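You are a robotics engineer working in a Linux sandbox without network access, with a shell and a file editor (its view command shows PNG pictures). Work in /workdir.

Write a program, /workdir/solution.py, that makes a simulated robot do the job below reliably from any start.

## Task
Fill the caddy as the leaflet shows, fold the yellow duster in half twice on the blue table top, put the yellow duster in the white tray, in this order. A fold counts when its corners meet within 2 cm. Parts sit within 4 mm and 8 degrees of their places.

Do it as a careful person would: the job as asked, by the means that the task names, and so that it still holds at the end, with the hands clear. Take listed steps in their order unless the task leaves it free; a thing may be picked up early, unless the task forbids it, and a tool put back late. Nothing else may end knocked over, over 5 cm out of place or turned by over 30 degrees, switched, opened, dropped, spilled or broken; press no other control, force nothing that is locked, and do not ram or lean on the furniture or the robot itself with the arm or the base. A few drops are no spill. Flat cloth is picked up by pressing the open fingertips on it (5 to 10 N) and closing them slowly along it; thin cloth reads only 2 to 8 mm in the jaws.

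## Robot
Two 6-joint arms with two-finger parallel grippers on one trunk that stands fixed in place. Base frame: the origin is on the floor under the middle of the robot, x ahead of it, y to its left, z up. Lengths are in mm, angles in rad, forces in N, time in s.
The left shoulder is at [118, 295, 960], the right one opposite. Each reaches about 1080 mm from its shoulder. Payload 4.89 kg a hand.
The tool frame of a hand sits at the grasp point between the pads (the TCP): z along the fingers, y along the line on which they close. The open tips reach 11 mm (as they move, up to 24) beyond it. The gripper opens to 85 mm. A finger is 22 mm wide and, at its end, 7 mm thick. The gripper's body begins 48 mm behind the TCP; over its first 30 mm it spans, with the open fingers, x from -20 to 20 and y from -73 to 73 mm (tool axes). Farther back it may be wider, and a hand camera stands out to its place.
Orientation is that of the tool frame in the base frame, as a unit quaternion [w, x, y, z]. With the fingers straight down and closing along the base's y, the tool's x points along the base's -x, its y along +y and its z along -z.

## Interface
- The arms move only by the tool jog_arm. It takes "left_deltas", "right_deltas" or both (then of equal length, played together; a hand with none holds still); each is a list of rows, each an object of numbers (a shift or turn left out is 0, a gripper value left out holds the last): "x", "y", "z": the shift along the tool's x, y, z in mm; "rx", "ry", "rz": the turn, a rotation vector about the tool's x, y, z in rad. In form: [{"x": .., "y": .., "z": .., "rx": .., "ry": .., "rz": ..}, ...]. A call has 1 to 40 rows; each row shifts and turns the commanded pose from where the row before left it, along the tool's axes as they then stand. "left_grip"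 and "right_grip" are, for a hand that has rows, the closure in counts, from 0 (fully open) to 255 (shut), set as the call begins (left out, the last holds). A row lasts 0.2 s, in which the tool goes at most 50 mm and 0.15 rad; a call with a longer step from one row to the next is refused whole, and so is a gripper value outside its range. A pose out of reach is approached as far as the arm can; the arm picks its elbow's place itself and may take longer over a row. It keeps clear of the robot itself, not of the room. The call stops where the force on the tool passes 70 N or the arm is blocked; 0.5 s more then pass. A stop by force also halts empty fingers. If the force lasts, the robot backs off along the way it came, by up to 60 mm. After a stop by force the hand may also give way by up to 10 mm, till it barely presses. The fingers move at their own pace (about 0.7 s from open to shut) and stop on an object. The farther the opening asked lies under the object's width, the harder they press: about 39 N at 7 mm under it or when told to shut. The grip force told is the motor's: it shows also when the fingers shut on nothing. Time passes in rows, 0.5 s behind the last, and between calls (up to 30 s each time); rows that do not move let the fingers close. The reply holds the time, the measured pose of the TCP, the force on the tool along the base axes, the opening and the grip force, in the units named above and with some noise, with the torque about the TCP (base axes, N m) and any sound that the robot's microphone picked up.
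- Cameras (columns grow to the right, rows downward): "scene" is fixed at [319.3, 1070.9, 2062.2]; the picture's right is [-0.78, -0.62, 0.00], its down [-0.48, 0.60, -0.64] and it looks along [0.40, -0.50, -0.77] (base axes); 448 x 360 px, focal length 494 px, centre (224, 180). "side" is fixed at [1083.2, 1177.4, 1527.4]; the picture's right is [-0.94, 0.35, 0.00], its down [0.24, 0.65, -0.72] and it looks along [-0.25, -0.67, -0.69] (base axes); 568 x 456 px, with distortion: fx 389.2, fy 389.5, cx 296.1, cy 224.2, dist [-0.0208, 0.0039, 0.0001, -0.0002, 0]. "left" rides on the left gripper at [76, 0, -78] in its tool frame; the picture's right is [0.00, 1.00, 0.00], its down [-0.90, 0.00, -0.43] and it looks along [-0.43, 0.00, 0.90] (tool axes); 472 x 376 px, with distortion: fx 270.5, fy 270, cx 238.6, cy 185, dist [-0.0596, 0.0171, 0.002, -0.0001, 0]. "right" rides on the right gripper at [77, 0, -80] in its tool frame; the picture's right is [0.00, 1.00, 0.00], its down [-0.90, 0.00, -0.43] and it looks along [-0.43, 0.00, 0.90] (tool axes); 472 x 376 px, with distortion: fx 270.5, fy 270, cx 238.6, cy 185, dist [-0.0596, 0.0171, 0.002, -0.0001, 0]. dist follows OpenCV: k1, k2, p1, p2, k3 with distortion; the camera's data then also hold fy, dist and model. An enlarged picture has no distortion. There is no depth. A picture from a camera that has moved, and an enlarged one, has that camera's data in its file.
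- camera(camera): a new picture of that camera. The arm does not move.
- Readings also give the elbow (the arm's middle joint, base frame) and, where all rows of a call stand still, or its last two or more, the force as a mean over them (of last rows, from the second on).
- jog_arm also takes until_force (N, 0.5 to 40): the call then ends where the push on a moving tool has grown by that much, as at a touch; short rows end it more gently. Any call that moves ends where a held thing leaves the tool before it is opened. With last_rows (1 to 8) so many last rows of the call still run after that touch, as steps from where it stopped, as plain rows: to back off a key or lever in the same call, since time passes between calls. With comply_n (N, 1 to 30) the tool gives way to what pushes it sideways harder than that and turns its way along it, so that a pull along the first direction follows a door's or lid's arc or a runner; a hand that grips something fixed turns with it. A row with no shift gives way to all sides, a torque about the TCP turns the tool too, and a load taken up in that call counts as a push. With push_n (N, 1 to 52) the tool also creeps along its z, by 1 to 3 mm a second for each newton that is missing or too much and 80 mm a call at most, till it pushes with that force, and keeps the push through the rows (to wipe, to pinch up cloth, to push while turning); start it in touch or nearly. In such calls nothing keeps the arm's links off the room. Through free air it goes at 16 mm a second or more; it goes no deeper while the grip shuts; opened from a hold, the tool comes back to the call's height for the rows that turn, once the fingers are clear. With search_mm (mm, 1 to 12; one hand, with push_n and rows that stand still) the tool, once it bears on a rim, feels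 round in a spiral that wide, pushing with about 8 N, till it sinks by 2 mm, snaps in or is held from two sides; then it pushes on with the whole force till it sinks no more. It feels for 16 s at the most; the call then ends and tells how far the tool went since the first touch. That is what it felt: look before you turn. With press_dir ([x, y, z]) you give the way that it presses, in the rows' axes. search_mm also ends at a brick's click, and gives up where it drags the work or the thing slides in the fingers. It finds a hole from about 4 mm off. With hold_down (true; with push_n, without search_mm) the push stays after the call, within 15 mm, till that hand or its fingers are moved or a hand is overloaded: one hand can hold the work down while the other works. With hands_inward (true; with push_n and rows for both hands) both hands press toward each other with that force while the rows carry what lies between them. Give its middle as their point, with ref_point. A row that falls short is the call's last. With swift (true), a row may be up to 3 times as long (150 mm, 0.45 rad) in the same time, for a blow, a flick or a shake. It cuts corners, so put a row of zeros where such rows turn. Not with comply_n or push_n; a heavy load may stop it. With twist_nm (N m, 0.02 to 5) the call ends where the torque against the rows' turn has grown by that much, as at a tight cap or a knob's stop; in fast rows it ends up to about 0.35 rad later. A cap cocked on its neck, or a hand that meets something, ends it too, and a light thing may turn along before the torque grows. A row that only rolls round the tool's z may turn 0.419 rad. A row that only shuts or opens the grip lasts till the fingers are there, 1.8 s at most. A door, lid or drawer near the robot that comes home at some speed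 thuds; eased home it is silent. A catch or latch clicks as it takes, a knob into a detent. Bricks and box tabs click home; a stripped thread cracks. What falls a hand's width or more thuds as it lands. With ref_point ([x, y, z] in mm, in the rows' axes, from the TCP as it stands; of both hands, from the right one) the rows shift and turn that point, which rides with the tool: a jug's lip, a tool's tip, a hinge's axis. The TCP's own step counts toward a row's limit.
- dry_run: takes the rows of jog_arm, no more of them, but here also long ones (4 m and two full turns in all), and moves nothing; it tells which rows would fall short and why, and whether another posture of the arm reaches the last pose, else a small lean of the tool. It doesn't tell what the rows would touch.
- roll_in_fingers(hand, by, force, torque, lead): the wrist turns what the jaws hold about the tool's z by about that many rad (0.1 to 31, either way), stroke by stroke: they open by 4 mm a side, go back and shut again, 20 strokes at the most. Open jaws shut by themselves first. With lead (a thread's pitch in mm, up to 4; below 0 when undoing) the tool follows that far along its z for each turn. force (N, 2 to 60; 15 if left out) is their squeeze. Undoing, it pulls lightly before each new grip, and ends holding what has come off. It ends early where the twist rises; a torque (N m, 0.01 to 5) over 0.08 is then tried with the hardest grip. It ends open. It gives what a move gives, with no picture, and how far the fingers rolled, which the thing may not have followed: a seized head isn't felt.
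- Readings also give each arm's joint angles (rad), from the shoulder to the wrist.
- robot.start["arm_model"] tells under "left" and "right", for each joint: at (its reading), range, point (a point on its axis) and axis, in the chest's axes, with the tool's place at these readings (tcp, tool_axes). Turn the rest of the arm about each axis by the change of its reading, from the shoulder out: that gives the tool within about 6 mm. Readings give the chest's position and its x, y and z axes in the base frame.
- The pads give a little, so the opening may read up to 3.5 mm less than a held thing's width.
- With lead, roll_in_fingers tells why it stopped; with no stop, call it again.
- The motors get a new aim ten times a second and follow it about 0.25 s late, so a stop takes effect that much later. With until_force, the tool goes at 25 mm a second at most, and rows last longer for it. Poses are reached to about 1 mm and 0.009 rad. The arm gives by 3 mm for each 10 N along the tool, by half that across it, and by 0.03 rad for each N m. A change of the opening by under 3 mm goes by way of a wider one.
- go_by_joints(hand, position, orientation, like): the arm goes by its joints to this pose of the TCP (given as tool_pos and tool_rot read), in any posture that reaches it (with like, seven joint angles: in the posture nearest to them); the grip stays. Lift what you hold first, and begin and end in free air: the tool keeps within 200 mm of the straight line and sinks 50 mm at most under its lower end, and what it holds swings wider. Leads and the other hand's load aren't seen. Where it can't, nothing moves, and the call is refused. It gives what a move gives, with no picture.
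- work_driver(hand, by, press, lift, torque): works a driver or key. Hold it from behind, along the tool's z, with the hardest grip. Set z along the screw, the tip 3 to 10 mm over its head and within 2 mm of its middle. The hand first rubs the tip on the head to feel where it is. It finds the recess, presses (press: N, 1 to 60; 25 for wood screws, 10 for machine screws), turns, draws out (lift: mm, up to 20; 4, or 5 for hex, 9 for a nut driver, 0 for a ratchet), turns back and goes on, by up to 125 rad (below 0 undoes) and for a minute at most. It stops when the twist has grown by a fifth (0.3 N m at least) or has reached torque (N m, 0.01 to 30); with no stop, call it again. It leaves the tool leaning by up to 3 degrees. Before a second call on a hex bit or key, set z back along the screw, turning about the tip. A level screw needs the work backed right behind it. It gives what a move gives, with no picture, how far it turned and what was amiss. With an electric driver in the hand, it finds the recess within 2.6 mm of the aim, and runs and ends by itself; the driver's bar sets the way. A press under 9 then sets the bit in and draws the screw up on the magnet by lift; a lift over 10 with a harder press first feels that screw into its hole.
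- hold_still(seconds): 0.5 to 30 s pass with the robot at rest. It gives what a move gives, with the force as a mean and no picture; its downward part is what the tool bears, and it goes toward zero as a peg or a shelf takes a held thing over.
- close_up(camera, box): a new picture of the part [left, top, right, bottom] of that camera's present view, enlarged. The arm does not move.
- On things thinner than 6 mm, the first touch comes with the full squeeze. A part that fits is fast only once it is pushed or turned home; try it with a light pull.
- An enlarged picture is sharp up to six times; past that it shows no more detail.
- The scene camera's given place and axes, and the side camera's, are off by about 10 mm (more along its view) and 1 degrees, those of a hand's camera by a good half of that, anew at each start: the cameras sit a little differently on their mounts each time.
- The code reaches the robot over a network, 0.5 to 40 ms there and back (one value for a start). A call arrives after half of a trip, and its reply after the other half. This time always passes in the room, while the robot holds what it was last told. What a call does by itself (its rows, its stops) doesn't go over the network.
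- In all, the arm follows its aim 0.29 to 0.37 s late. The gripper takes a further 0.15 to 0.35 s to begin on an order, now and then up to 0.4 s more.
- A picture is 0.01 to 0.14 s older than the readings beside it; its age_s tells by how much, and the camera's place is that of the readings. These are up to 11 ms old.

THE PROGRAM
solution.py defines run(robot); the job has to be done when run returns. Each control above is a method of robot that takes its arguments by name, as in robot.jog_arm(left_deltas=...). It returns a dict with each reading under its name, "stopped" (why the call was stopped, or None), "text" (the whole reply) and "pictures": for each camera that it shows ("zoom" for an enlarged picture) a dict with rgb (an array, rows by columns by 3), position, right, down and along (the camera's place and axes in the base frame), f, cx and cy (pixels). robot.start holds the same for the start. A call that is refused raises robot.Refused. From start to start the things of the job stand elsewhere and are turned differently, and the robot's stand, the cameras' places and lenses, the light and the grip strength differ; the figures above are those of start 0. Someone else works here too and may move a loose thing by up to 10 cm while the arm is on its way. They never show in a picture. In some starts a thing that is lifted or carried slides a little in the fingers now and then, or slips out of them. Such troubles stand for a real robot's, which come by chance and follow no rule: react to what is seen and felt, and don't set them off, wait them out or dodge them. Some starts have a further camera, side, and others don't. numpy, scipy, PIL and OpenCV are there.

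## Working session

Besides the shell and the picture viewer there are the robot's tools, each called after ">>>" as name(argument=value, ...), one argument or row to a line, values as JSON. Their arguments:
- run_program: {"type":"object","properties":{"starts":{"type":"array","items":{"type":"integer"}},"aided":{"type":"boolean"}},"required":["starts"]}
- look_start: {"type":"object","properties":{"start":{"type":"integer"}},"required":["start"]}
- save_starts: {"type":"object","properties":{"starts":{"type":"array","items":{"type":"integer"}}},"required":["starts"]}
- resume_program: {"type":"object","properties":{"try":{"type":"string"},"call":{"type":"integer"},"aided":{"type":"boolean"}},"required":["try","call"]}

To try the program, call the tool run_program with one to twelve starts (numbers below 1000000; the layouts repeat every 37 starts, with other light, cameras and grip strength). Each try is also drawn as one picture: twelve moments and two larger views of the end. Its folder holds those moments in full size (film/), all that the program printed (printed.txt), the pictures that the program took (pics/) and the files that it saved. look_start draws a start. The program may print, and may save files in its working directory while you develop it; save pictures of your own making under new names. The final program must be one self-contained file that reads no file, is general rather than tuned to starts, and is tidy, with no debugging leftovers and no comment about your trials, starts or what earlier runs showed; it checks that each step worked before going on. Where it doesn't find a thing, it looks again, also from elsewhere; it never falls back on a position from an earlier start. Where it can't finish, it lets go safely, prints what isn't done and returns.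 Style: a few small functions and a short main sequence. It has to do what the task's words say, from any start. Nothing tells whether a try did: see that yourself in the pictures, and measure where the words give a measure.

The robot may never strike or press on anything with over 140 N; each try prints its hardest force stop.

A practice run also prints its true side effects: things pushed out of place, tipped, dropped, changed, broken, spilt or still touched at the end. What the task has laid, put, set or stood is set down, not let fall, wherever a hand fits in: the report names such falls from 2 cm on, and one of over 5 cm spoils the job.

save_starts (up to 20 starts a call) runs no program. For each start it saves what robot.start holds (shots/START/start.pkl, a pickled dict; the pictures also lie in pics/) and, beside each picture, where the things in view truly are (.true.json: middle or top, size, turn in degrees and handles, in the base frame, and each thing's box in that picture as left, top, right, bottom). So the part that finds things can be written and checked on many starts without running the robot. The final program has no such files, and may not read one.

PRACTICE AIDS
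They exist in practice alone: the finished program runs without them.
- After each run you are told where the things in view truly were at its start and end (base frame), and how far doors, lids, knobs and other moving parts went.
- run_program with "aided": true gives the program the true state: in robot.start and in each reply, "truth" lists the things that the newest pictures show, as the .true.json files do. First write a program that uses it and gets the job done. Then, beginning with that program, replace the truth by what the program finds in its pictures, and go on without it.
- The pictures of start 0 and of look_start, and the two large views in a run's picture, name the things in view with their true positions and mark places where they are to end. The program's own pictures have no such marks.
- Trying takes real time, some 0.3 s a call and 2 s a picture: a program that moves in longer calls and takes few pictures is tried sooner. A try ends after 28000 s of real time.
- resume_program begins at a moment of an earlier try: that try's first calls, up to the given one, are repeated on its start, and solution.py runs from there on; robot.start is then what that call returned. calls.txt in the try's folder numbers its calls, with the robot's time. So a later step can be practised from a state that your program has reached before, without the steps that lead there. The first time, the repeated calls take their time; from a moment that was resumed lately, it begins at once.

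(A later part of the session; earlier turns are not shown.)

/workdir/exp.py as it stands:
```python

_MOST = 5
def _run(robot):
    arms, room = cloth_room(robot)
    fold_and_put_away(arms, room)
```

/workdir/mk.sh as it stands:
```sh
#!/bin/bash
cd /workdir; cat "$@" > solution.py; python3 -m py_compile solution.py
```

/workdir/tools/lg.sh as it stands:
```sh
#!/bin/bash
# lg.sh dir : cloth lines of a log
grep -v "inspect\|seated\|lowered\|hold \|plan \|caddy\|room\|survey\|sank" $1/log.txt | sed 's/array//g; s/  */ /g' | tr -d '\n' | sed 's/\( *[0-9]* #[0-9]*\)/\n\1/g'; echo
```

>>> run_program(
  starts=[15,20,22,3,17,28,6,4],
  aided=true,
)

```text
start 15: the program ran to its end; ended at 779 s after 357 calls; force stops 0; side effects: none; picture: runs/032_start15/film.png
truly, at the start (base frame, mm): cleaner bottle middle [593.0, 442.0, 779.0], turned -50.0 degrees; oil bottle middle [611.0, 381.0, 779.0], turned -110.0 degrees; graphite tube middle [730.0, 525.0, 794.0], turned -90.0 degrees; wheel gauge middle [678.0, 523.0, 766.0], turned 179.0 degrees; grease pot middle [706.0, 424.0, 766.0], turned 86.0 degrees; abrasive block middle [617.0, 504.0, 765.0], turned -155.0 degrees; wheel brush middle [604.0, 748.0, 758.0], turned -70.0 degrees; yellow duster middle [723.0, 195.0, 758.0], its own corners [[765.0, 220.0, 741.0], [810.0, 153.0, 763.0], [641.0, 191.0, 741.0], [654.0, 284.0, 741.0]], 23% lying open; blue table top top [880.0, 250.0, 740.0], turned -90.0 degrees; white tray inside top [815.0, -98.0, 744.0], turned -80.0 degrees; white tray middle [815.0, -98.0, 751.0], turned -80.0 degrees; small parts board middle [765.0, 520.0, 744.0], turned -90.0 degrees
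truly, at the end (base frame, mm): cleaner bottle middle [593.0, 442.0, 779.0], turned -50.0 degrees; oil bottle middle [596.0, 689.0, 779.0], turned -110.0 degrees; graphite tube middle [730.0, 525.0, 794.0], turned -90.0 degrees; wheel gauge middle [678.0, 523.0, 766.0], turned 180.0 degrees; grease pot middle [651.0, 690.0, 757.0], turned 86.0 degrees; abrasive block middle [617.0, 504.0, 765.0], turned -155.0 degrees; wheel brush middle [604.0, 748.0, 758.0], turned -70.0 degrees; yellow duster middle [758.0, 225.0, 743.0], its own corners [[911.0, 354.0, 755.0], [624.0, 374.0, 750.0], [609.0, 50.0, 741.0], [936.0, 87.0, 741.0]], 85% lying open; blue table top top [880.0, 250.0, 740.0], turned -90.0 degrees; white tray inside top [815.0, -98.0, 744.0], turned -80.0 degrees; track care caddy middle [848.0, 520.0, 760.0], turned -90.0 degrees; green t-shirt middle [1049.0, 220.0, 775.0], its own corners (two of the hem, then the upper outer ends) [[968.0, 225.0, 742.0], [1044.0, 243.0, 741.0], [1065.0, 122.0, 741.0], [988.0, 293.0, 743.0]], the middle of its top edge [1141.0, 167.0, 742.0], 18% lying open; small parts board middle [765.0, 520.0, 744.0], turned -90.0 degrees; caddy leaflet middle [1060.0, 624.0, 873.0], turned -89.0 degrees; white tray middle [815.0, -98.0, 751.0], turned -80.0 degrees

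start 20: the program ran to its end; ended at 255 s after 128 calls; force stops 0; side effects: duster is still touched; picture: runs/032_start20/film.png
truly, at the start (base frame, mm): cleaner bottle middle [780.0, 592.0, 788.0], turned -90.0 degrees; oil bottle middle [666.0, 479.0, 788.0], turned 108.0 degrees; graphite tube middle [780.0, 525.0, 794.0], turned -90.0 degrees; wheel gauge middle [772.0, 483.0, 766.0], turned -57.0 degrees; grease pot middle [669.0, 350.0, 757.0], turned 162.0 degrees; abrasive block middle [748.0, 412.0, 765.0], turned -179.0 degrees; wheel brush middle [815.0, 450.0, 767.0], turned 92.0 degrees; yellow duster middle [773.0, 195.0, 758.0], its own corners [[815.0, 220.0, 741.0], [860.0, 153.0, 763.0], [691.0, 191.0, 741.0], [704.0, 284.0, 741.0]], 23% lying open; blue table top top [930.0, 250.0, 740.0], turned -90.0 degrees; white tray inside top [854.0, -81.0, 744.0], turned -119.0 degrees; white tray middle [854.0, -81.0, 751.0], turned -119.0 degrees; track rubber middle [390.0, 870.0, 760.0], turned 15.0 degrees; small parts board middle [815.0, 520.0, 744.0], turned -90.0 degrees
truly, at the end (base frame, mm): cleaner bottle middle [780.0, 592.0, 788.0], turned -90.0 degrees; oil bottle middle [614.0, 491.0, 752.0], turned 87.0 degrees; graphite tube middle [780.0, 525.0, 794.0], turned -90.0 degrees; wheel gauge middle [772.0, 483.0, 766.0], turned -58.0 degrees; grease pot middle [719.0, 688.0, 757.0], turned 162.0 degrees; abrasive block middle [652.0, 684.0, 756.0], turned -173.0 degrees; wheel brush middle [815.0, 450.0, 767.0], turned 92.0 degrees; yellow duster middle [896.0, 203.0, 817.0], its own corners [[984.0, 297.0, 745.0], [828.0, 181.0, 741.0], [940.0, 307.0, 756.0], [923.0, 198.0, 983.0]], 20% lying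 open; blue table top top [930.0, 250.0, 740.0], turned -90.0 degrees; white tray inside top [854.0, -81.0, 744.0], turned -119.0 degrees; green t-shirt middle [1099.0, 220.0, 775.0], its own corners (two of the hem, then the upper outer ends) [[1018.0, 225.0, 742.0], [1094.0, 243.0, 741.0], [1115.0, 122.0, 741.0], [1038.0, 293.0, 743.0]], the middle of its top edge [1191.0, 167.0, 742.0], 18% lying open; white tray middle [854.0, -81.0, 751.0], turned -119.0 degrees; track care caddy middle [898.0, 520.0, 760.0], turned -90.0 degrees; small parts board middle [815.0, 520.0, 744.0], turned -90.0 degrees

start 22: the program ran to its end; ended at 1080 s after 482 calls; force stops 0; side effects: care oil on the floor; picture: runs/032_start22/film.png
truly, at the start (base frame, mm): cleaner bottle middle [830.0, 542.0, 788.0], turned -90.0 degrees; oil bottle middle [724.0, 366.0, 788.0], turned -9.0 degrees; graphite tube middle [830.0, 475.0, 794.0], turned -90.0 degrees; wheel gauge middle [871.0, 392.0, 766.0], turned -2.0 degrees; grease pot middle [730.0, 429.0, 766.0], turned -8.0 degrees; abrasive block middle [959.0, 297.0, 756.0], turned -47.0 degrees; wheel brush middle [787.0, 475.0, 767.0], turned -90.0 degrees; yellow duster middle [823.0, 145.0, 758.0], its own corners [[865.0, 170.0, 741.0], [910.0, 103.0, 763.0], [741.0, 141.0, 741.0], [754.0, 234.0, 741.0]], 23% lying open; blue table top top [980.0, 200.0, 740.0], turned -90.0 degrees; white tray inside top [906.0, -172.0, 744.0], turned -87.0 degrees; small parts board middle [865.0, 470.0, 744.0], turned -90.0 degrees
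truly, at the end (base frame, mm): cleaner bottle middle [830.0, 542.0, 788.0], turned -90.0 degrees; oil bottle middle [590.0, 613.0, 13.0], turned 90.0 degrees; graphite tube middle [830.0, 475.0, 794.0], turned -90.0 degrees; wheel gauge middle [871.0, 392.0, 766.0], turned -2.0 degrees; grease pot middle [730.0, 429.0, 766.0], turned -8.0 degrees; abrasive block middle [769.0, 634.0, 756.0], turned -47.0 degrees; wheel brush middle [787.0, 475.0, 767.0], turned -90.0 degrees; yellow duster middle [902.0, 168.0, 743.0], its own corners [[1026.0, 300.0, 751.0], [736.0, 275.0, 742.0], [749.0, -4.0, 744.0], [1027.0, 37.0, 742.0]], 79% lying open; blue table top top [980.0, 200.0, 740.0], turned -90.0 degrees; white tray inside top [906.0, -172.0, 744.0], turned -87.0 degrees; track care caddy middle [948.0, 470.0, 760.0], turned -90.0 degrees; green t-shirt middle [1149.0, 170.0, 775.0], its own corners (two of the hem, then the upper outer ends) [[1068.0, 175.0, 742.0], [1144.0, 193.0, 741.0], [1165.0, 72.0, 741.0], [1088.0, 243.0, 743.0]], the middle of its top edge [1241.0, 117.0, 742.0], 18% lying open; small parts board middle [865.0, 470.0, 744.0], turned -90.0 degrees; white tray middle [906.0, -172.0, 751.0], turned -87.0 degrees; caddy leaflet middle [1150.0, 540.0, 873.0], turned -89.0 degrees

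start 3: the program ran to its end; ended at 1104 s after 495 calls; force stops 0; side effects: duster tray was pushed out of place; picture: runs/032_start3/film.png
truly, at the start (base frame, mm): cleaner bottle middle [803.0, 249.0, 779.0], turned 68.0 degrees; oil bottle middle [635.0, 267.0, 752.0], turned 179.0 degrees; graphite tube middle [730.0, 425.0, 794.0], turned -90.0 degrees; wheel gauge middle [623.0, 369.0, 766.0], turned -119.0 degrees; grease pot middle [740.0, 367.0, 766.0], turned 95.0 degrees; abrasive block middle [640.0, 428.0, 765.0], turned -90.0 degrees; wheel brush middle [687.0, 425.0, 767.0], turned -90.0 degrees; yellow duster middle [723.0, 95.0, 758.0], its own corners [[765.0, 120.0, 741.0], [810.0, 53.0, 763.0], [641.0, 91.0, 741.0], [654.0, 184.0, 741.0]], 23% lying open; blue table top top [880.0, 150.0, 740.0], turned -90.0 degrees; white tray inside top [815.0, -184.0, 744.0], turned -116.0 degrees; small parts board middle [765.0, 420.0, 744.0], turned -90.0 degrees; white tray middle [815.0, -184.0, 751.0], turned -116.0 degrees
truly, at the end (base frame, mm): cleaner bottle middle [617.0, 591.0, 779.0], turned 68.0 degrees; oil bottle middle [936.0, 182.0, 753.0], turned -161.0 degrees; graphite tube middle [730.0, 425.0, 794.0], turned -90.0 degrees; wheel gauge middle [623.0, 369.0, 766.0], turned -119.0 degrees; grease pot middle [740.0, 367.0, 766.0], turned 95.0 degrees; abrasive block middle [640.0, 428.0, 765.0], turned -90.0 degrees; wheel brush middle [687.0, 425.0, 767.0], turned -90.0 degrees; yellow duster middle [841.0, 124.0, 743.0], its own corners [[771.0, -50.0, 745.0], [758.0, -34.0, 743.0], [778.0, 301.0, 747.0], [769.0, 274.0, 746.0]], 50% lying open; blue table top top [880.0, 150.0, 740.0], turned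 -90.0 degrees; white tray inside top [877.0, -198.0, 744.0], turned -142.0 degrees; track care caddy middle [848.0, 420.0, 760.0], turned -90.0 degrees; white tray middle [877.0, -198.0, 751.0], turned -142.0 degrees; small parts board middle [765.0, 420.0, 744.0], turned -90.0 degrees; green t-shirt middle [1049.0, 120.0, 775.0], its own corners (two of the hem, then the upper outer ends) [[968.0, 125.0, 742.0], [1044.0, 143.0, 741.0], [1065.0, 22.0, 741.0], [988.0, 193.0, 743.0]], the middle of its top edge [1141.0, 68.0, 742.0], 17% lying open; caddy leaflet middle [1046.0, 499.0, 873.0], turned -86.0 degrees

start 17: the program ran to its end; ended at 364 s after 194 calls; force stops 0; side effects: none; picture: runs/032_start17/film.png
truly, at the start (base frame, mm): cleaner bottle middle [726.0, -237.0, 788.0], turned -160.0 degrees; oil bottle middle [655.0, -151.0, 752.0], turned 45.0 degrees; graphite tube middle [817.0, -215.0, 794.0], turned -135.0 degrees; wheel gauge middle [822.0, -261.0, 766.0], turned 83.0 degrees; grease pot middle [761.0, -304.0, 766.0], turned 12.0 degrees; abrasive block middle [614.0, -270.0, 756.0], turned 98.0 degrees; wheel brush middle [725.0, -129.0, 764.0], turned 136.0 degrees; yellow duster middle [579.0, -444.0, 758.0], its own corners [[626.0, -456.0, 741.0], [610.0, -535.0, 763.0], [518.0, -388.0, 741.0], [592.0, -332.0, 741.0]], 23% lying open; blue table top top [729.0, -516.0, 740.0], turned -135.0 degrees; white tray inside top [361.0, -677.0, 744.0], turned -129.0 degrees; white tray middle [361.0, -677.0, 751.0], turned -129.0 degrees
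truly, at the end (base frame, mm): cleaner bottle middle [726.0, -237.0, 788.0], turned -160.0 degrees; oil bottle middle [655.0, -151.0, 752.0], turned 45.0 degrees; graphite tube middle [817.0, -215.0, 794.0], turned -135.0 degrees; wheel gauge middle [822.0, -261.0, 766.0], turned 83.0 degrees; grease pot middle [671.0, -806.0, 757.0], turned 12.0 degrees; abrasive block middle [628.0, -849.0, 756.0], turned 98.0 degrees; wheel brush middle [725.0, -129.0, 764.0], turned 136.0 degrees; yellow duster middle [545.0, -486.0, 744.0], its own corners [[383.0, -503.0, 742.0], [607.0, -698.0, 755.0], [408.0, -459.0, 745.0], [604.0, -262.0, 741.0]], 51% lying open; blue table top top [729.0, -516.0, 740.0], turned -135.0 degrees; white tray inside top [361.0, -677.0, 744.0], turned -129.0 degrees; white tray middle [361.0, -677.0, 751.0], turned -129.0 degrees; green t-shirt middle [827.0, -656.0, 775.0], its own corners (two of the hem, then the upper outer ends) [[773.0, -596.0, 742.0], [840.0, -637.0, 741.0], [769.0, -738.0, 741.0], [836.0, -562.0, 743.0]], the middle of its top edge [855.0, -759.0, 742.0], 18% lying open

start 28: the program ran to its end; ended at 1057 s after 490 calls; force stops 1, the hardest at 100 N; side effects: duster is still touched; picture: runs/032_start28/film.png
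truly, at the start (base frame, mm): cleaner bottle middle [899.0, -133.0, 788.0], turned -135.0 degrees; oil bottle middle [721.0, -155.0, 788.0], turned -78.0 degrees; graphite tube middle [852.0, -180.0, 794.0], turned -135.0 degrees; wheel gauge middle [659.0, -189.0, 757.0], turned 5.0 degrees; grease pot middle [822.0, -239.0, 766.0], turned 89.0 degrees; abrasive block middle [791.0, -114.0, 765.0], turned -135.0 degrees; wheel brush middle [763.0, -298.0, 748.0], turned 154.0 degrees; yellow duster middle [614.0, -409.0, 758.0], its own corners [[661.0, -421.0, 741.0], [646.0, -499.0, 763.0], [553.0, -353.0, 741.0], [628.0, -297.0, 741.0]], 23% lying open; blue table top top [764.0, -481.0, 740.0], turned -135.0 degrees; white tray inside top [435.0, -663.0, 744.0], turned -148.0 degrees; white tray middle [435.0, -663.0, 751.0], turned -148.0 degrees
truly, at the end (base frame, mm): cleaner bottle middle [899.0, -133.0, 788.0], turned -135.0 degrees; oil bottle middle [721.0, -155.0, 788.0], turned -78.0 degrees; graphite tube middle [852.0, -180.0, 794.0], turned -135.0 degrees; wheel gauge middle [707.0, -770.0, 757.0], turned 5.0 degrees; grease pot middle [822.0, -239.0, 766.0], turned 89.0 degrees; abrasive block middle [791.0, -114.0, 765.0], turned -135.0 degrees; wheel brush middle [872.0, -440.0, 748.0], turned -166.0 degrees; yellow duster middle [603.0, -419.0, 993.0], its own corners [[611.0, -372.0, 914.0], [634.0, -432.0, 886.0], [643.0, -482.0, 886.0], [619.0, -359.0, 932.0]], 12% lying open; blue table top top [764.0, -481.0, 740.0], turned -135.0 degrees; white tray inside top [435.0, -663.0, 744.0], turned -148.0 degrees

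start 6: the program ran to its end; ended at 673 s after 333 calls; force stops 0; side effects: duster is still touched; picture: runs/032_start6/film.png
truly, at the start (base frame, mm): cleaner bottle middle [900.0, -203.0, 788.0], turned -135.0 degrees; oil bottle middle [791.0, -444.0, 779.0], turned 134.0 degrees; graphite tube middle [852.0, -251.0, 794.0], turned -135.0 degrees; wheel gauge middle [679.0, -229.0, 751.0], turned -119.0 degrees; grease pot middle [821.0, -313.0, 766.0], turned 53.0 degrees; abrasive block middle [791.0, -185.0, 765.0], turned -135.0 degrees; wheel brush middle [755.0, -232.0, 767.0], turned 135.0 degrees; yellow duster middle [614.0, -480.0, 758.0], its own corners [[661.0, -491.0, 741.0], [646.0, -570.0, 763.0], [553.0, -424.0, 741.0], [628.0, -368.0, 741.0]], 23% lying open; blue table top top [764.0, -551.0, 740.0], turned -135.0 degrees; white tray inside top [416.0, -746.0, 744.0], turned -168.0 degrees; white tray middle [416.0, -746.0, 751.0], turned -168.0 degrees; model shunter middle [633.0, 654.0, 794.0], turned -45.0 degrees; open wagon middle [763.0, 524.0, 785.0], turned -45.0 degrees
truly, at the end (base frame, mm): cleaner bottle middle [900.0, -203.0, 788.0], turned -135.0 degrees; oil bottle middle [710.0, -841.0, 779.0], turned 134.0 degrees; graphite tube middle [852.0, -251.0, 794.0], turned -135.0 degrees; wheel gauge middle [661.0, -884.0, 751.0], turned -119.0 degrees; grease pot middle [821.0, -313.0, 766.0], turned 53.0 degrees; abrasive block middle [791.0, -185.0, 765.0], turned -135.0 degrees; wheel brush middle [755.0, -232.0, 767.0], turned 135.0 degrees; yellow duster middle [547.0, -579.0, 893.0], its own corners [[571.0, -680.0, 822.0], [531.0, -608.0, 1074.0], [546.0, -588.0, 825.0], [562.0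, -568.0, 749.0]], 15% lying open; blue table top top [764.0, -551.0, 740.0], turned -135.0 degrees; white tray inside top [416.0, -746.0, 744.0], turned -168.0 degrees; white tray middle [416.0, -746.0, 751.0], turned -168.0 degrees

start 4: the program ran to its end; ended at 133 s after 73 calls; force stops 0; side effects: none; picture: runs/032_start4/film.png
truly, at the start (base frame, mm): cleaner bottle middle [829.0, -203.0, 788.0], turned -135.0 degrees; oil bottle middle [666.0, -340.0, 779.0], turned -28.0 degrees; graphite tube middle [781.0, -251.0, 794.0], turned -135.0 degrees; wheel gauge middle [689.0, -267.0, 766.0], turned 101.0 degrees; grease pot middle [731.0, -324.0, 766.0], turned 30.0 degrees; abrasive block middle [690.0, -208.0, 765.0], turned -123.0 degrees; wheel brush middle [586.0, -367.0, 758.0], turned 179.0 degrees; yellow duster middle [544.0, -480.0, 758.0], its own corners [[591.0, -491.0, 741.0], [575.0, -570.0, 763.0], [487.0, -424.0, 741.0], [556.0, -366.0, 741.0]], 23% lying open; blue table top top [693.0, -551.0, 740.0], turned -135.0 degrees; white tray inside top [307.0, -776.0, 744.0], turned -153.0 degrees; white tray middle [307.0, -776.0, 751.0], turned -153.0 degrees; green t-shirt middle [791.0, -692.0, 775.0], its own corners (two of the hem, then the upper outer ends) [[738.0, -632.0, 742.0], [804.0, -672.0, 741.0], [734.0, -773.0, 741.0], [800.0, -597.0, 743.0]], the middle of its top edge [820.0, -794.0, 742.0], 18% lying open; track rubber middle [749.0, 269.0, 760.0], turned -30.0 degrees
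truly, at the end (base frame, mm): cleaner bottle middle [829.0, -203.0, 788.0], turned -135.0 degrees; oil bottle middle [636.0, -842.0, 779.0], turned -28.0 degrees; graphite tube middle [781.0, -251.0, 794.0], turned -135.0 degrees; wheel gauge middle [689.0, -267.0, 766.0], turned 101.0 degrees; grease pot middle [731.0, -324.0, 766.0], turned 30.0 degrees; abrasive block middle [690.0, -208.0, 765.0], turned -123.0 degrees; wheel brush middle [595.0, -884.0, 758.0], turned 179.0 degrees; yellow duster middle [541.0, -476.0, 756.0], its own corners [[589.0, -492.0, 741.0], [591.0, -564.0, 762.0], [489.0, -425.0, 741.0], [558.0, -359.0, 741.0]], 25% lying open; blue table top top [693.0, -551.0, 740.0], turned -135.0 degrees; white tray inside top [307.0, -776.0, 744.0], turned -153.0 degrees; small parts board middle [803.0, -279.0, 744.0], turned -135.0 degrees; track care caddy middle [861.0, -338.0, 760.0], turned -135.0 degrees; green t-shirt middle [791.0, -692.0, 775.0], its own corners (two of the hem, then the upper outer ends) [[738.0, -632.0, 742.0], [804.0, -672.0, 741.0], [734.0, -773.0, 741.0], [800.0, -597.0, 743.0]], the middle of its top edge [820.0, -794.0, 742.0], 18% lying open
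```

```bash
cd /workdir
for n in 15 3; do echo == $n; bash tools/lg.sh runs/032_start$n | grep -v moved | cut -c1-170; done
```

```text
== 15

 89 #52 SEE 0.24 [167. 216.] sides [126. 143. 198. 245.] rag 56 as [] [-102,-33,1 -59,-101,23 -227,-59,1 -212,34,1]
 89 #52 way spread_out lr [-203,17 -67,-85] [37,93 -245,-189] tilt [0, 0] B
 114 #61 w 2.8/10 2.1/34
 124 #64 span 374
 149 #75 SEE 0.46 [235. 397.] sides [427. 268. 72. 255.] rag 23 as [] [-267,57,3 -224,-205,16 -244,115,2 43,82,2]
 149 #75 way spread_out lr [-223,91 -209,-184] [18,105 18,-177] tilt [14, -7] B
 175 #84 w 2.6/8 2.2/34
 180 #87 span 281
 206 #98 SEE 0.85 [309. 331.] sides [285. 290. 303. 331.] rag 29 as [] [-240,-229,1 17,-199,14 5,128,8 -272,100,3]
 206 #98 way spread_out lr [-250,79 -221,-199] [18,105 18,-177] tilt [14, -7] B
 226 #105 w 2.7/35 2.6/35
 231 #108 span 280
 257 #119 SEE 0.92 [308. 332.] sides [327. 305. 328. 301.] rag 6 as [] [6,-201,4 -265,-193,1 -265,142,4 15,129,13]
 257 #119 way spread_out lr [-246,118 -247,-166] [18,105 18,-177] tilt [14, -7] B
 281 #130 w 2.3/34 2.4/34
 286 #133 span 282
 312 #144 SEE 0.91 [308. 336.] sides [285. 329. 312. 331.] rag 5 as [] [-256,-226,1 -9,-196,12 10,125,15 -277,110,4]
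 312 #144 way spread_out lr [6,108 -251,93] [18,105 18,-177] tilt [14, -7] B
 338 #154 w 3.6/35 2.4/6
 343 #157 span 238
 371 #169 SEE 0.89 [303. 329.] sides [316. 296. 330. 302.] rag 22 as [] [-259,-212,1 -277,66,5 51,95,11 30,-159,23]
 371 #169 way spread_out lr [16,96 -253,75] [18,105 18,-177] tilt [14, -7] B
 393 #179 w 3.1/34 9.1/34
 398 #182 span 252
 426 #194 SEE 0.84 [284. 332.] sides [275. 320. 280. 331.] rag 7 as [] [-221,-218,1 30,-181,11 12,127,16 -243,116,4]
 426 #194 way spread_out lr [-221,92 -202,-188] [18,105 18,-177] tilt [14, -7] B
 448 #203 w 2.5/34 1.8/34
 453 #206 span 282
 479 #217 SEE 0.93 [307. 335.] sides [304. 329. 305. 332.] rag 6 as [] [17,-195,18 -266,-200,13 -271,129,7 4,124,7]
 479 #217 way spread_out lr [-251,106 -248,-176] [18,105 18,-177] tilt [14, -7] B
 505 #226 w 2.9/8 2.9/35
 510 #229 span 281
 535 #240 SEE 0.93 [308. 336.] sides [301. 328. 307. 332.] rag 4 as [] [-265,-217,3 24,-199,14 17,124,19 -274,118,4]
 535 #240 way spread_out lr [-239,-194 16,-184] [18,105 18,-177] tilt [14, -7] B
 553 #247 w 2.3/34 2.7/34
 559 #250 span 236
 586 #262 SEE 0.85 [314. 315.] sides [299. 294. 303. 311.] rag 16 as [] [15,108,16 41,-177,22 -266,-205,6 -263,103,23]
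 586 #262 way spread_out lr [9,89 -245,91] [18,105 18,-177] tilt [14, -7] B
 612 #272 w 4.3/8 6.1/34
 618 #275 span 239
 645 #287 SEE 0.86 [323. 328.] sides [331. 287. 297. 307.] rag 25 as [] [47,98,15 -240,124,10 -262,-199,1 66,-170,1]
 645 #287 way spread_out lr [25,85 -222,106] [18,105 18,-177] tilt [14, -7] B
 654 #289 !! a move fell short
 676 #304 SEE 0.86 [323. 328.] sides [332. 287. 297. 308.] rag 24 as [] [47,98,15 -240,124,10 -262,-199,1 66,-170,1]
 676 #304 way spread_out lr [24,85 -222,107] [18,105 18,-177] tilt [14, -7] B
 685 #306 !! a move fell short
 708 #321 SEE 0.86 [324. 328.] sides [332. 287. 298. 308.] rag 24 as [] [47,98,15 -240,124,10 -262,-199,1 66,-170,1]
 708 #321 way spread_out lr [25,85 -221,107] [18,105 18,-177] tilt [14, -7] B
 716 #323 !! a move fell short
 739 #338 SEE 0.86 [323. 329.] sides [332. 287. 297. 307.] rag 25 as [] [47,98,15 -240,124,10 -262,-199,1 66,-170,1]
 739 #338 way spread_out lr [25,85 -222,106] [18,105 18,-177] tilt [14, -7] B
 748 #340 !! a move fell short
 770 #355 SEE 0.86 [324. 328.] sides [332. 287. 297. 307.] rag 24 as [] [47,98,15 -240,124,10 -262,-199,1 66,-170,1]
 770 #355 way spread_out lr [24,85 -222,106] [18,105 18,-177] tilt [14, -7] B
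 779 #357 !! a move fell short
 779 #357 end, cpu 46.93
== 3

 75 #42 stop: stopped in row 3 (left hand): the held thing left the tool; the commanded pose is now the measured one
 86 #51 SEE 0.24 [168. 217.] sides [128. 143. 199. 246.] rag 57 as [] [-110,-33,1 -65,-100,23 -234,-62,1 -220,31,1]
 86 #51 way spread_out lr [-211,12 -73,-88] [37,77 -245,-205] tilt [0, 0] B
 111 #62 w 1.8/31 2.0/31
 121 #65 span 399
 145 #76 SEE 0.49 [233. 423.] sides [466. 284. 73. 268.] rag 31 as [] [-255,91,6 -241,-226,10 -241,77,20 52,68,3]
 145 #76 way spread_out lr [-235,67 -222,-205] [18,109 18,-173] tilt [14, 0] B
 169 #86 w 3.4/30 2.4/31
 175 #89 span 282
 201 #100 SEE 0.48 [235. 426.] sides [240. 91. 268. 438.] rag 30 as [] [7,128,3 24,-179,38 46,123,11 -260,98,12]
 201 #100 way spread_out lr [25,100 -238,85] [18,109 18,-173] tilt [14, 0] B
 225 #108 w 5.3/5 9.2/31
 231 #111 span 250
 259 #123 SEE 0.37 [208. 388.] sides [249. 51. 238. 405.] rag 26 as [] [8,76,22 -254,97,1 2,114,14 11,-182,14]
 259 #123 way spread_out lr [4,90 -228,80] [18,109 18,-173] tilt [14, 0] B
 281 #133 w 3.0/30 2.8/30
 287 #136 span 237
 316 #148 SEE 0.39 [216. 415.] sides [227. 51. 282. 431.] rag 30 as [] [17,107,1 51,-166,40 33,89,2 -253,82,1]
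 316 #148 way spread_out lr [19,97 -227,72] [18,109 18,-173] tilt [14, 0] B
 340 #159 w 7.2/20 7.6/20
 346 #162 span 245
 374 #174 SEE 0.36 [281. 291.] sides [201. 313. 292. 215.] rag 36 as [] [26,95,16 -226,85,1 24,112,4 -5,-160,2]
 374 #174 way spread_out lr [40,107 -205,82] [-248,104 -248,-296] tilt [0, 0] B
 398 #183 w 8.3/30 2.7/30
 403 #186 span 251
 426 #197 SEE 0.37 [274. 290.] sides [249. 352. 311. 227.] rag 77 as [] [-242,15,20 -242,-237,1 -268,8,9 2,-39,14]
 426 #197 way spread_out lr [-21,-35 -233,-206] [18,109 18,-173] tilt [14, 0] A
 447 #207 w 1.5/31 3.0/30
 453 #210 span 283
 482 #222 SEE 0.39 [280. 320.] sides [245. 173. 351. 281.] rag 40 as [] [-196,-92,20 46,-205,1 -171,-86,5 13,130,9]
 482 #222 way spread_out lr [17,110 -182,-80] [18,109 18,-173] tilt [14, 0] B
 508 #232 w 1.4/30 6.5/12
 513 #235 span 281
 542 #247 SEE 0.40 [277. 318.] sides [276. 299. 200. 198.] rag 16 as [] [47,-192,17 -225,-192,20 38,-175,1 26,105,4]
 542 #247 way spread_out lr [7,93 32,-173] [18,109 18,-173] tilt [14, 0] A
 568 #258 w 1.9/31 3.6/30
 574 #261 span 283
 602 #273 SEE 0.43 [247. 366.] sides [ 77. 234. 389. 261.] rag 27 as [] [55,-187,1 -241,-133,13 28,-179,1 12,96,1]
 602 #273 way spread_out lr [-14,67 -210,-134] [18,109 18,-173] tilt [14, 0] B
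 630 #284 w 2.4/30 4.9/5
 635 #287 span 281
 663 #299 SEE 0.45 [223. 381.] sides [233. 420. 273. 89.] rag 40 as [] [-177,14,1 49,-186,6 -162,-46,4 -11,144,10]
 663 #299 way spread_out lr [-155,0 27,-176] [18,109 18,-173] tilt [14, 0] B
 688 #310 w 3.1/31 3.3/30
 694 #313 span 239
 722 #325 SEE 0.36 [218. 355.] sides [218. 54. 247. 357.] rag 36 as [] [8,115,5 34,-176,1 15,55,23 -235,63,1]
 722 #325 way spread_out lr [45,70 -216,59] [-248,104 -248,-296] tilt [0, 0] B
 752 #340 !! the fingers missed the duster
 777 #355 SEE 0.35 [217. 340.] sides [191. 71. 256. 352.] rag 40 as [] [-5,119,6 23,-174,1 5,59,24 -237,57,1]
 777 #355 way spread_out lr [-217,53 15,-152] [-248,104 -248,-296] tilt [0, 0] B
 806 #365 w 3.0/30 4.7/4
 812 #368 span 354
 834 #379 SEE 0.44 [232. 394.] sides [ 80. 246. 426. 250.] rag 30 as [] [-51,-108,7 -299,-271,3 -92,-146,1 -268,103,1]
 834 #379 way spread_out lr [-254,40 -277,-253] [18,109 18,-173] tilt [14, 0] B
 857 #389 w 2.2/30 2.2/30
 863 #392 span 282
 888 #403 SEE 0.48 [298. 306.] sides [211. 276. 335. 345.] rag 54 as [] [-191,-8,3 0,-201,31 -209,-11,3 -25,166,21]
 888 #403 way spread_out lr [-177,-15 1,-189] [18,109 18,-173] tilt [14, 0] B
 911 #414 w 7.6/22 1.1/30
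 917 #417 span 281
 945 #429 SEE 0.99 [334. 342.] sides [321. 330. 332. 325.] rag 11 as [0] [-306,-165,2 22,-182,18 44,133,26 -262,153,25]
 945 #429 way fold lr [-113,124 -144,-155] [-125,107 -125,-171] tilt [34, 22] A
 975 #440 w 5.6/5 2.9/7
 1002 #452 SEE 0.52 [178. 348.] sides [326. 162. 347. 174.] rag 19 as [] [-250,-204,2 -279,-186,1 -259,147,6 -249,116,30] GAPS 34 40
 1002 #452 way spread_out lr [-225,120 -240,-163] [18,109 18,-173] tilt [14, 0] B
 1028 #463 w 4.0/30 3.2/30
 1034 #466 span 282
 1059 #477 SEE 0.40 [141. 353.] sides [346. 130. 333. 125.] rag 11 as [] [15,-197,39 -22,-184,5 -4,134,16 10,112,13] GAPS 26 51
 1059 #477 way spread_out lr [-63,114 -75,-175] [18,109 18,-173] tilt [14, 0] B
 1083 #487 w 9.9/30 10.4/30
 1089 #490 span 281
 1104 #495 !! the duster does not lie folded twice in the tray
 1104 #495 end, cpu 58.73
```

```bash
cd /workdir; ls; wc -l src/*.py
```

```text
__pycache__
dev.py
exp.py
keep
lab.py
lab0.py
mk.sh
old
pics
runs
shots
solution.py
src
start0
tools
view
   98 src/10_geom.py
  161 src/20_arm.py
  113 src/30_view.py
  158 src/40_shapes.py
  156 src/50_room.py
  100 src/60_parts.py
  141 src/70_plan.py
  138 src/75_look.py
  159 src/80_caddy.py
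  139 src/85_hands.py
   58 src/87_lanes.py
   63 src/88_outline.py
  161 src/90_duster.py
   10 src/99_main.py
   84 src/base.py
   99 src/kin0.py
 1838 total
```

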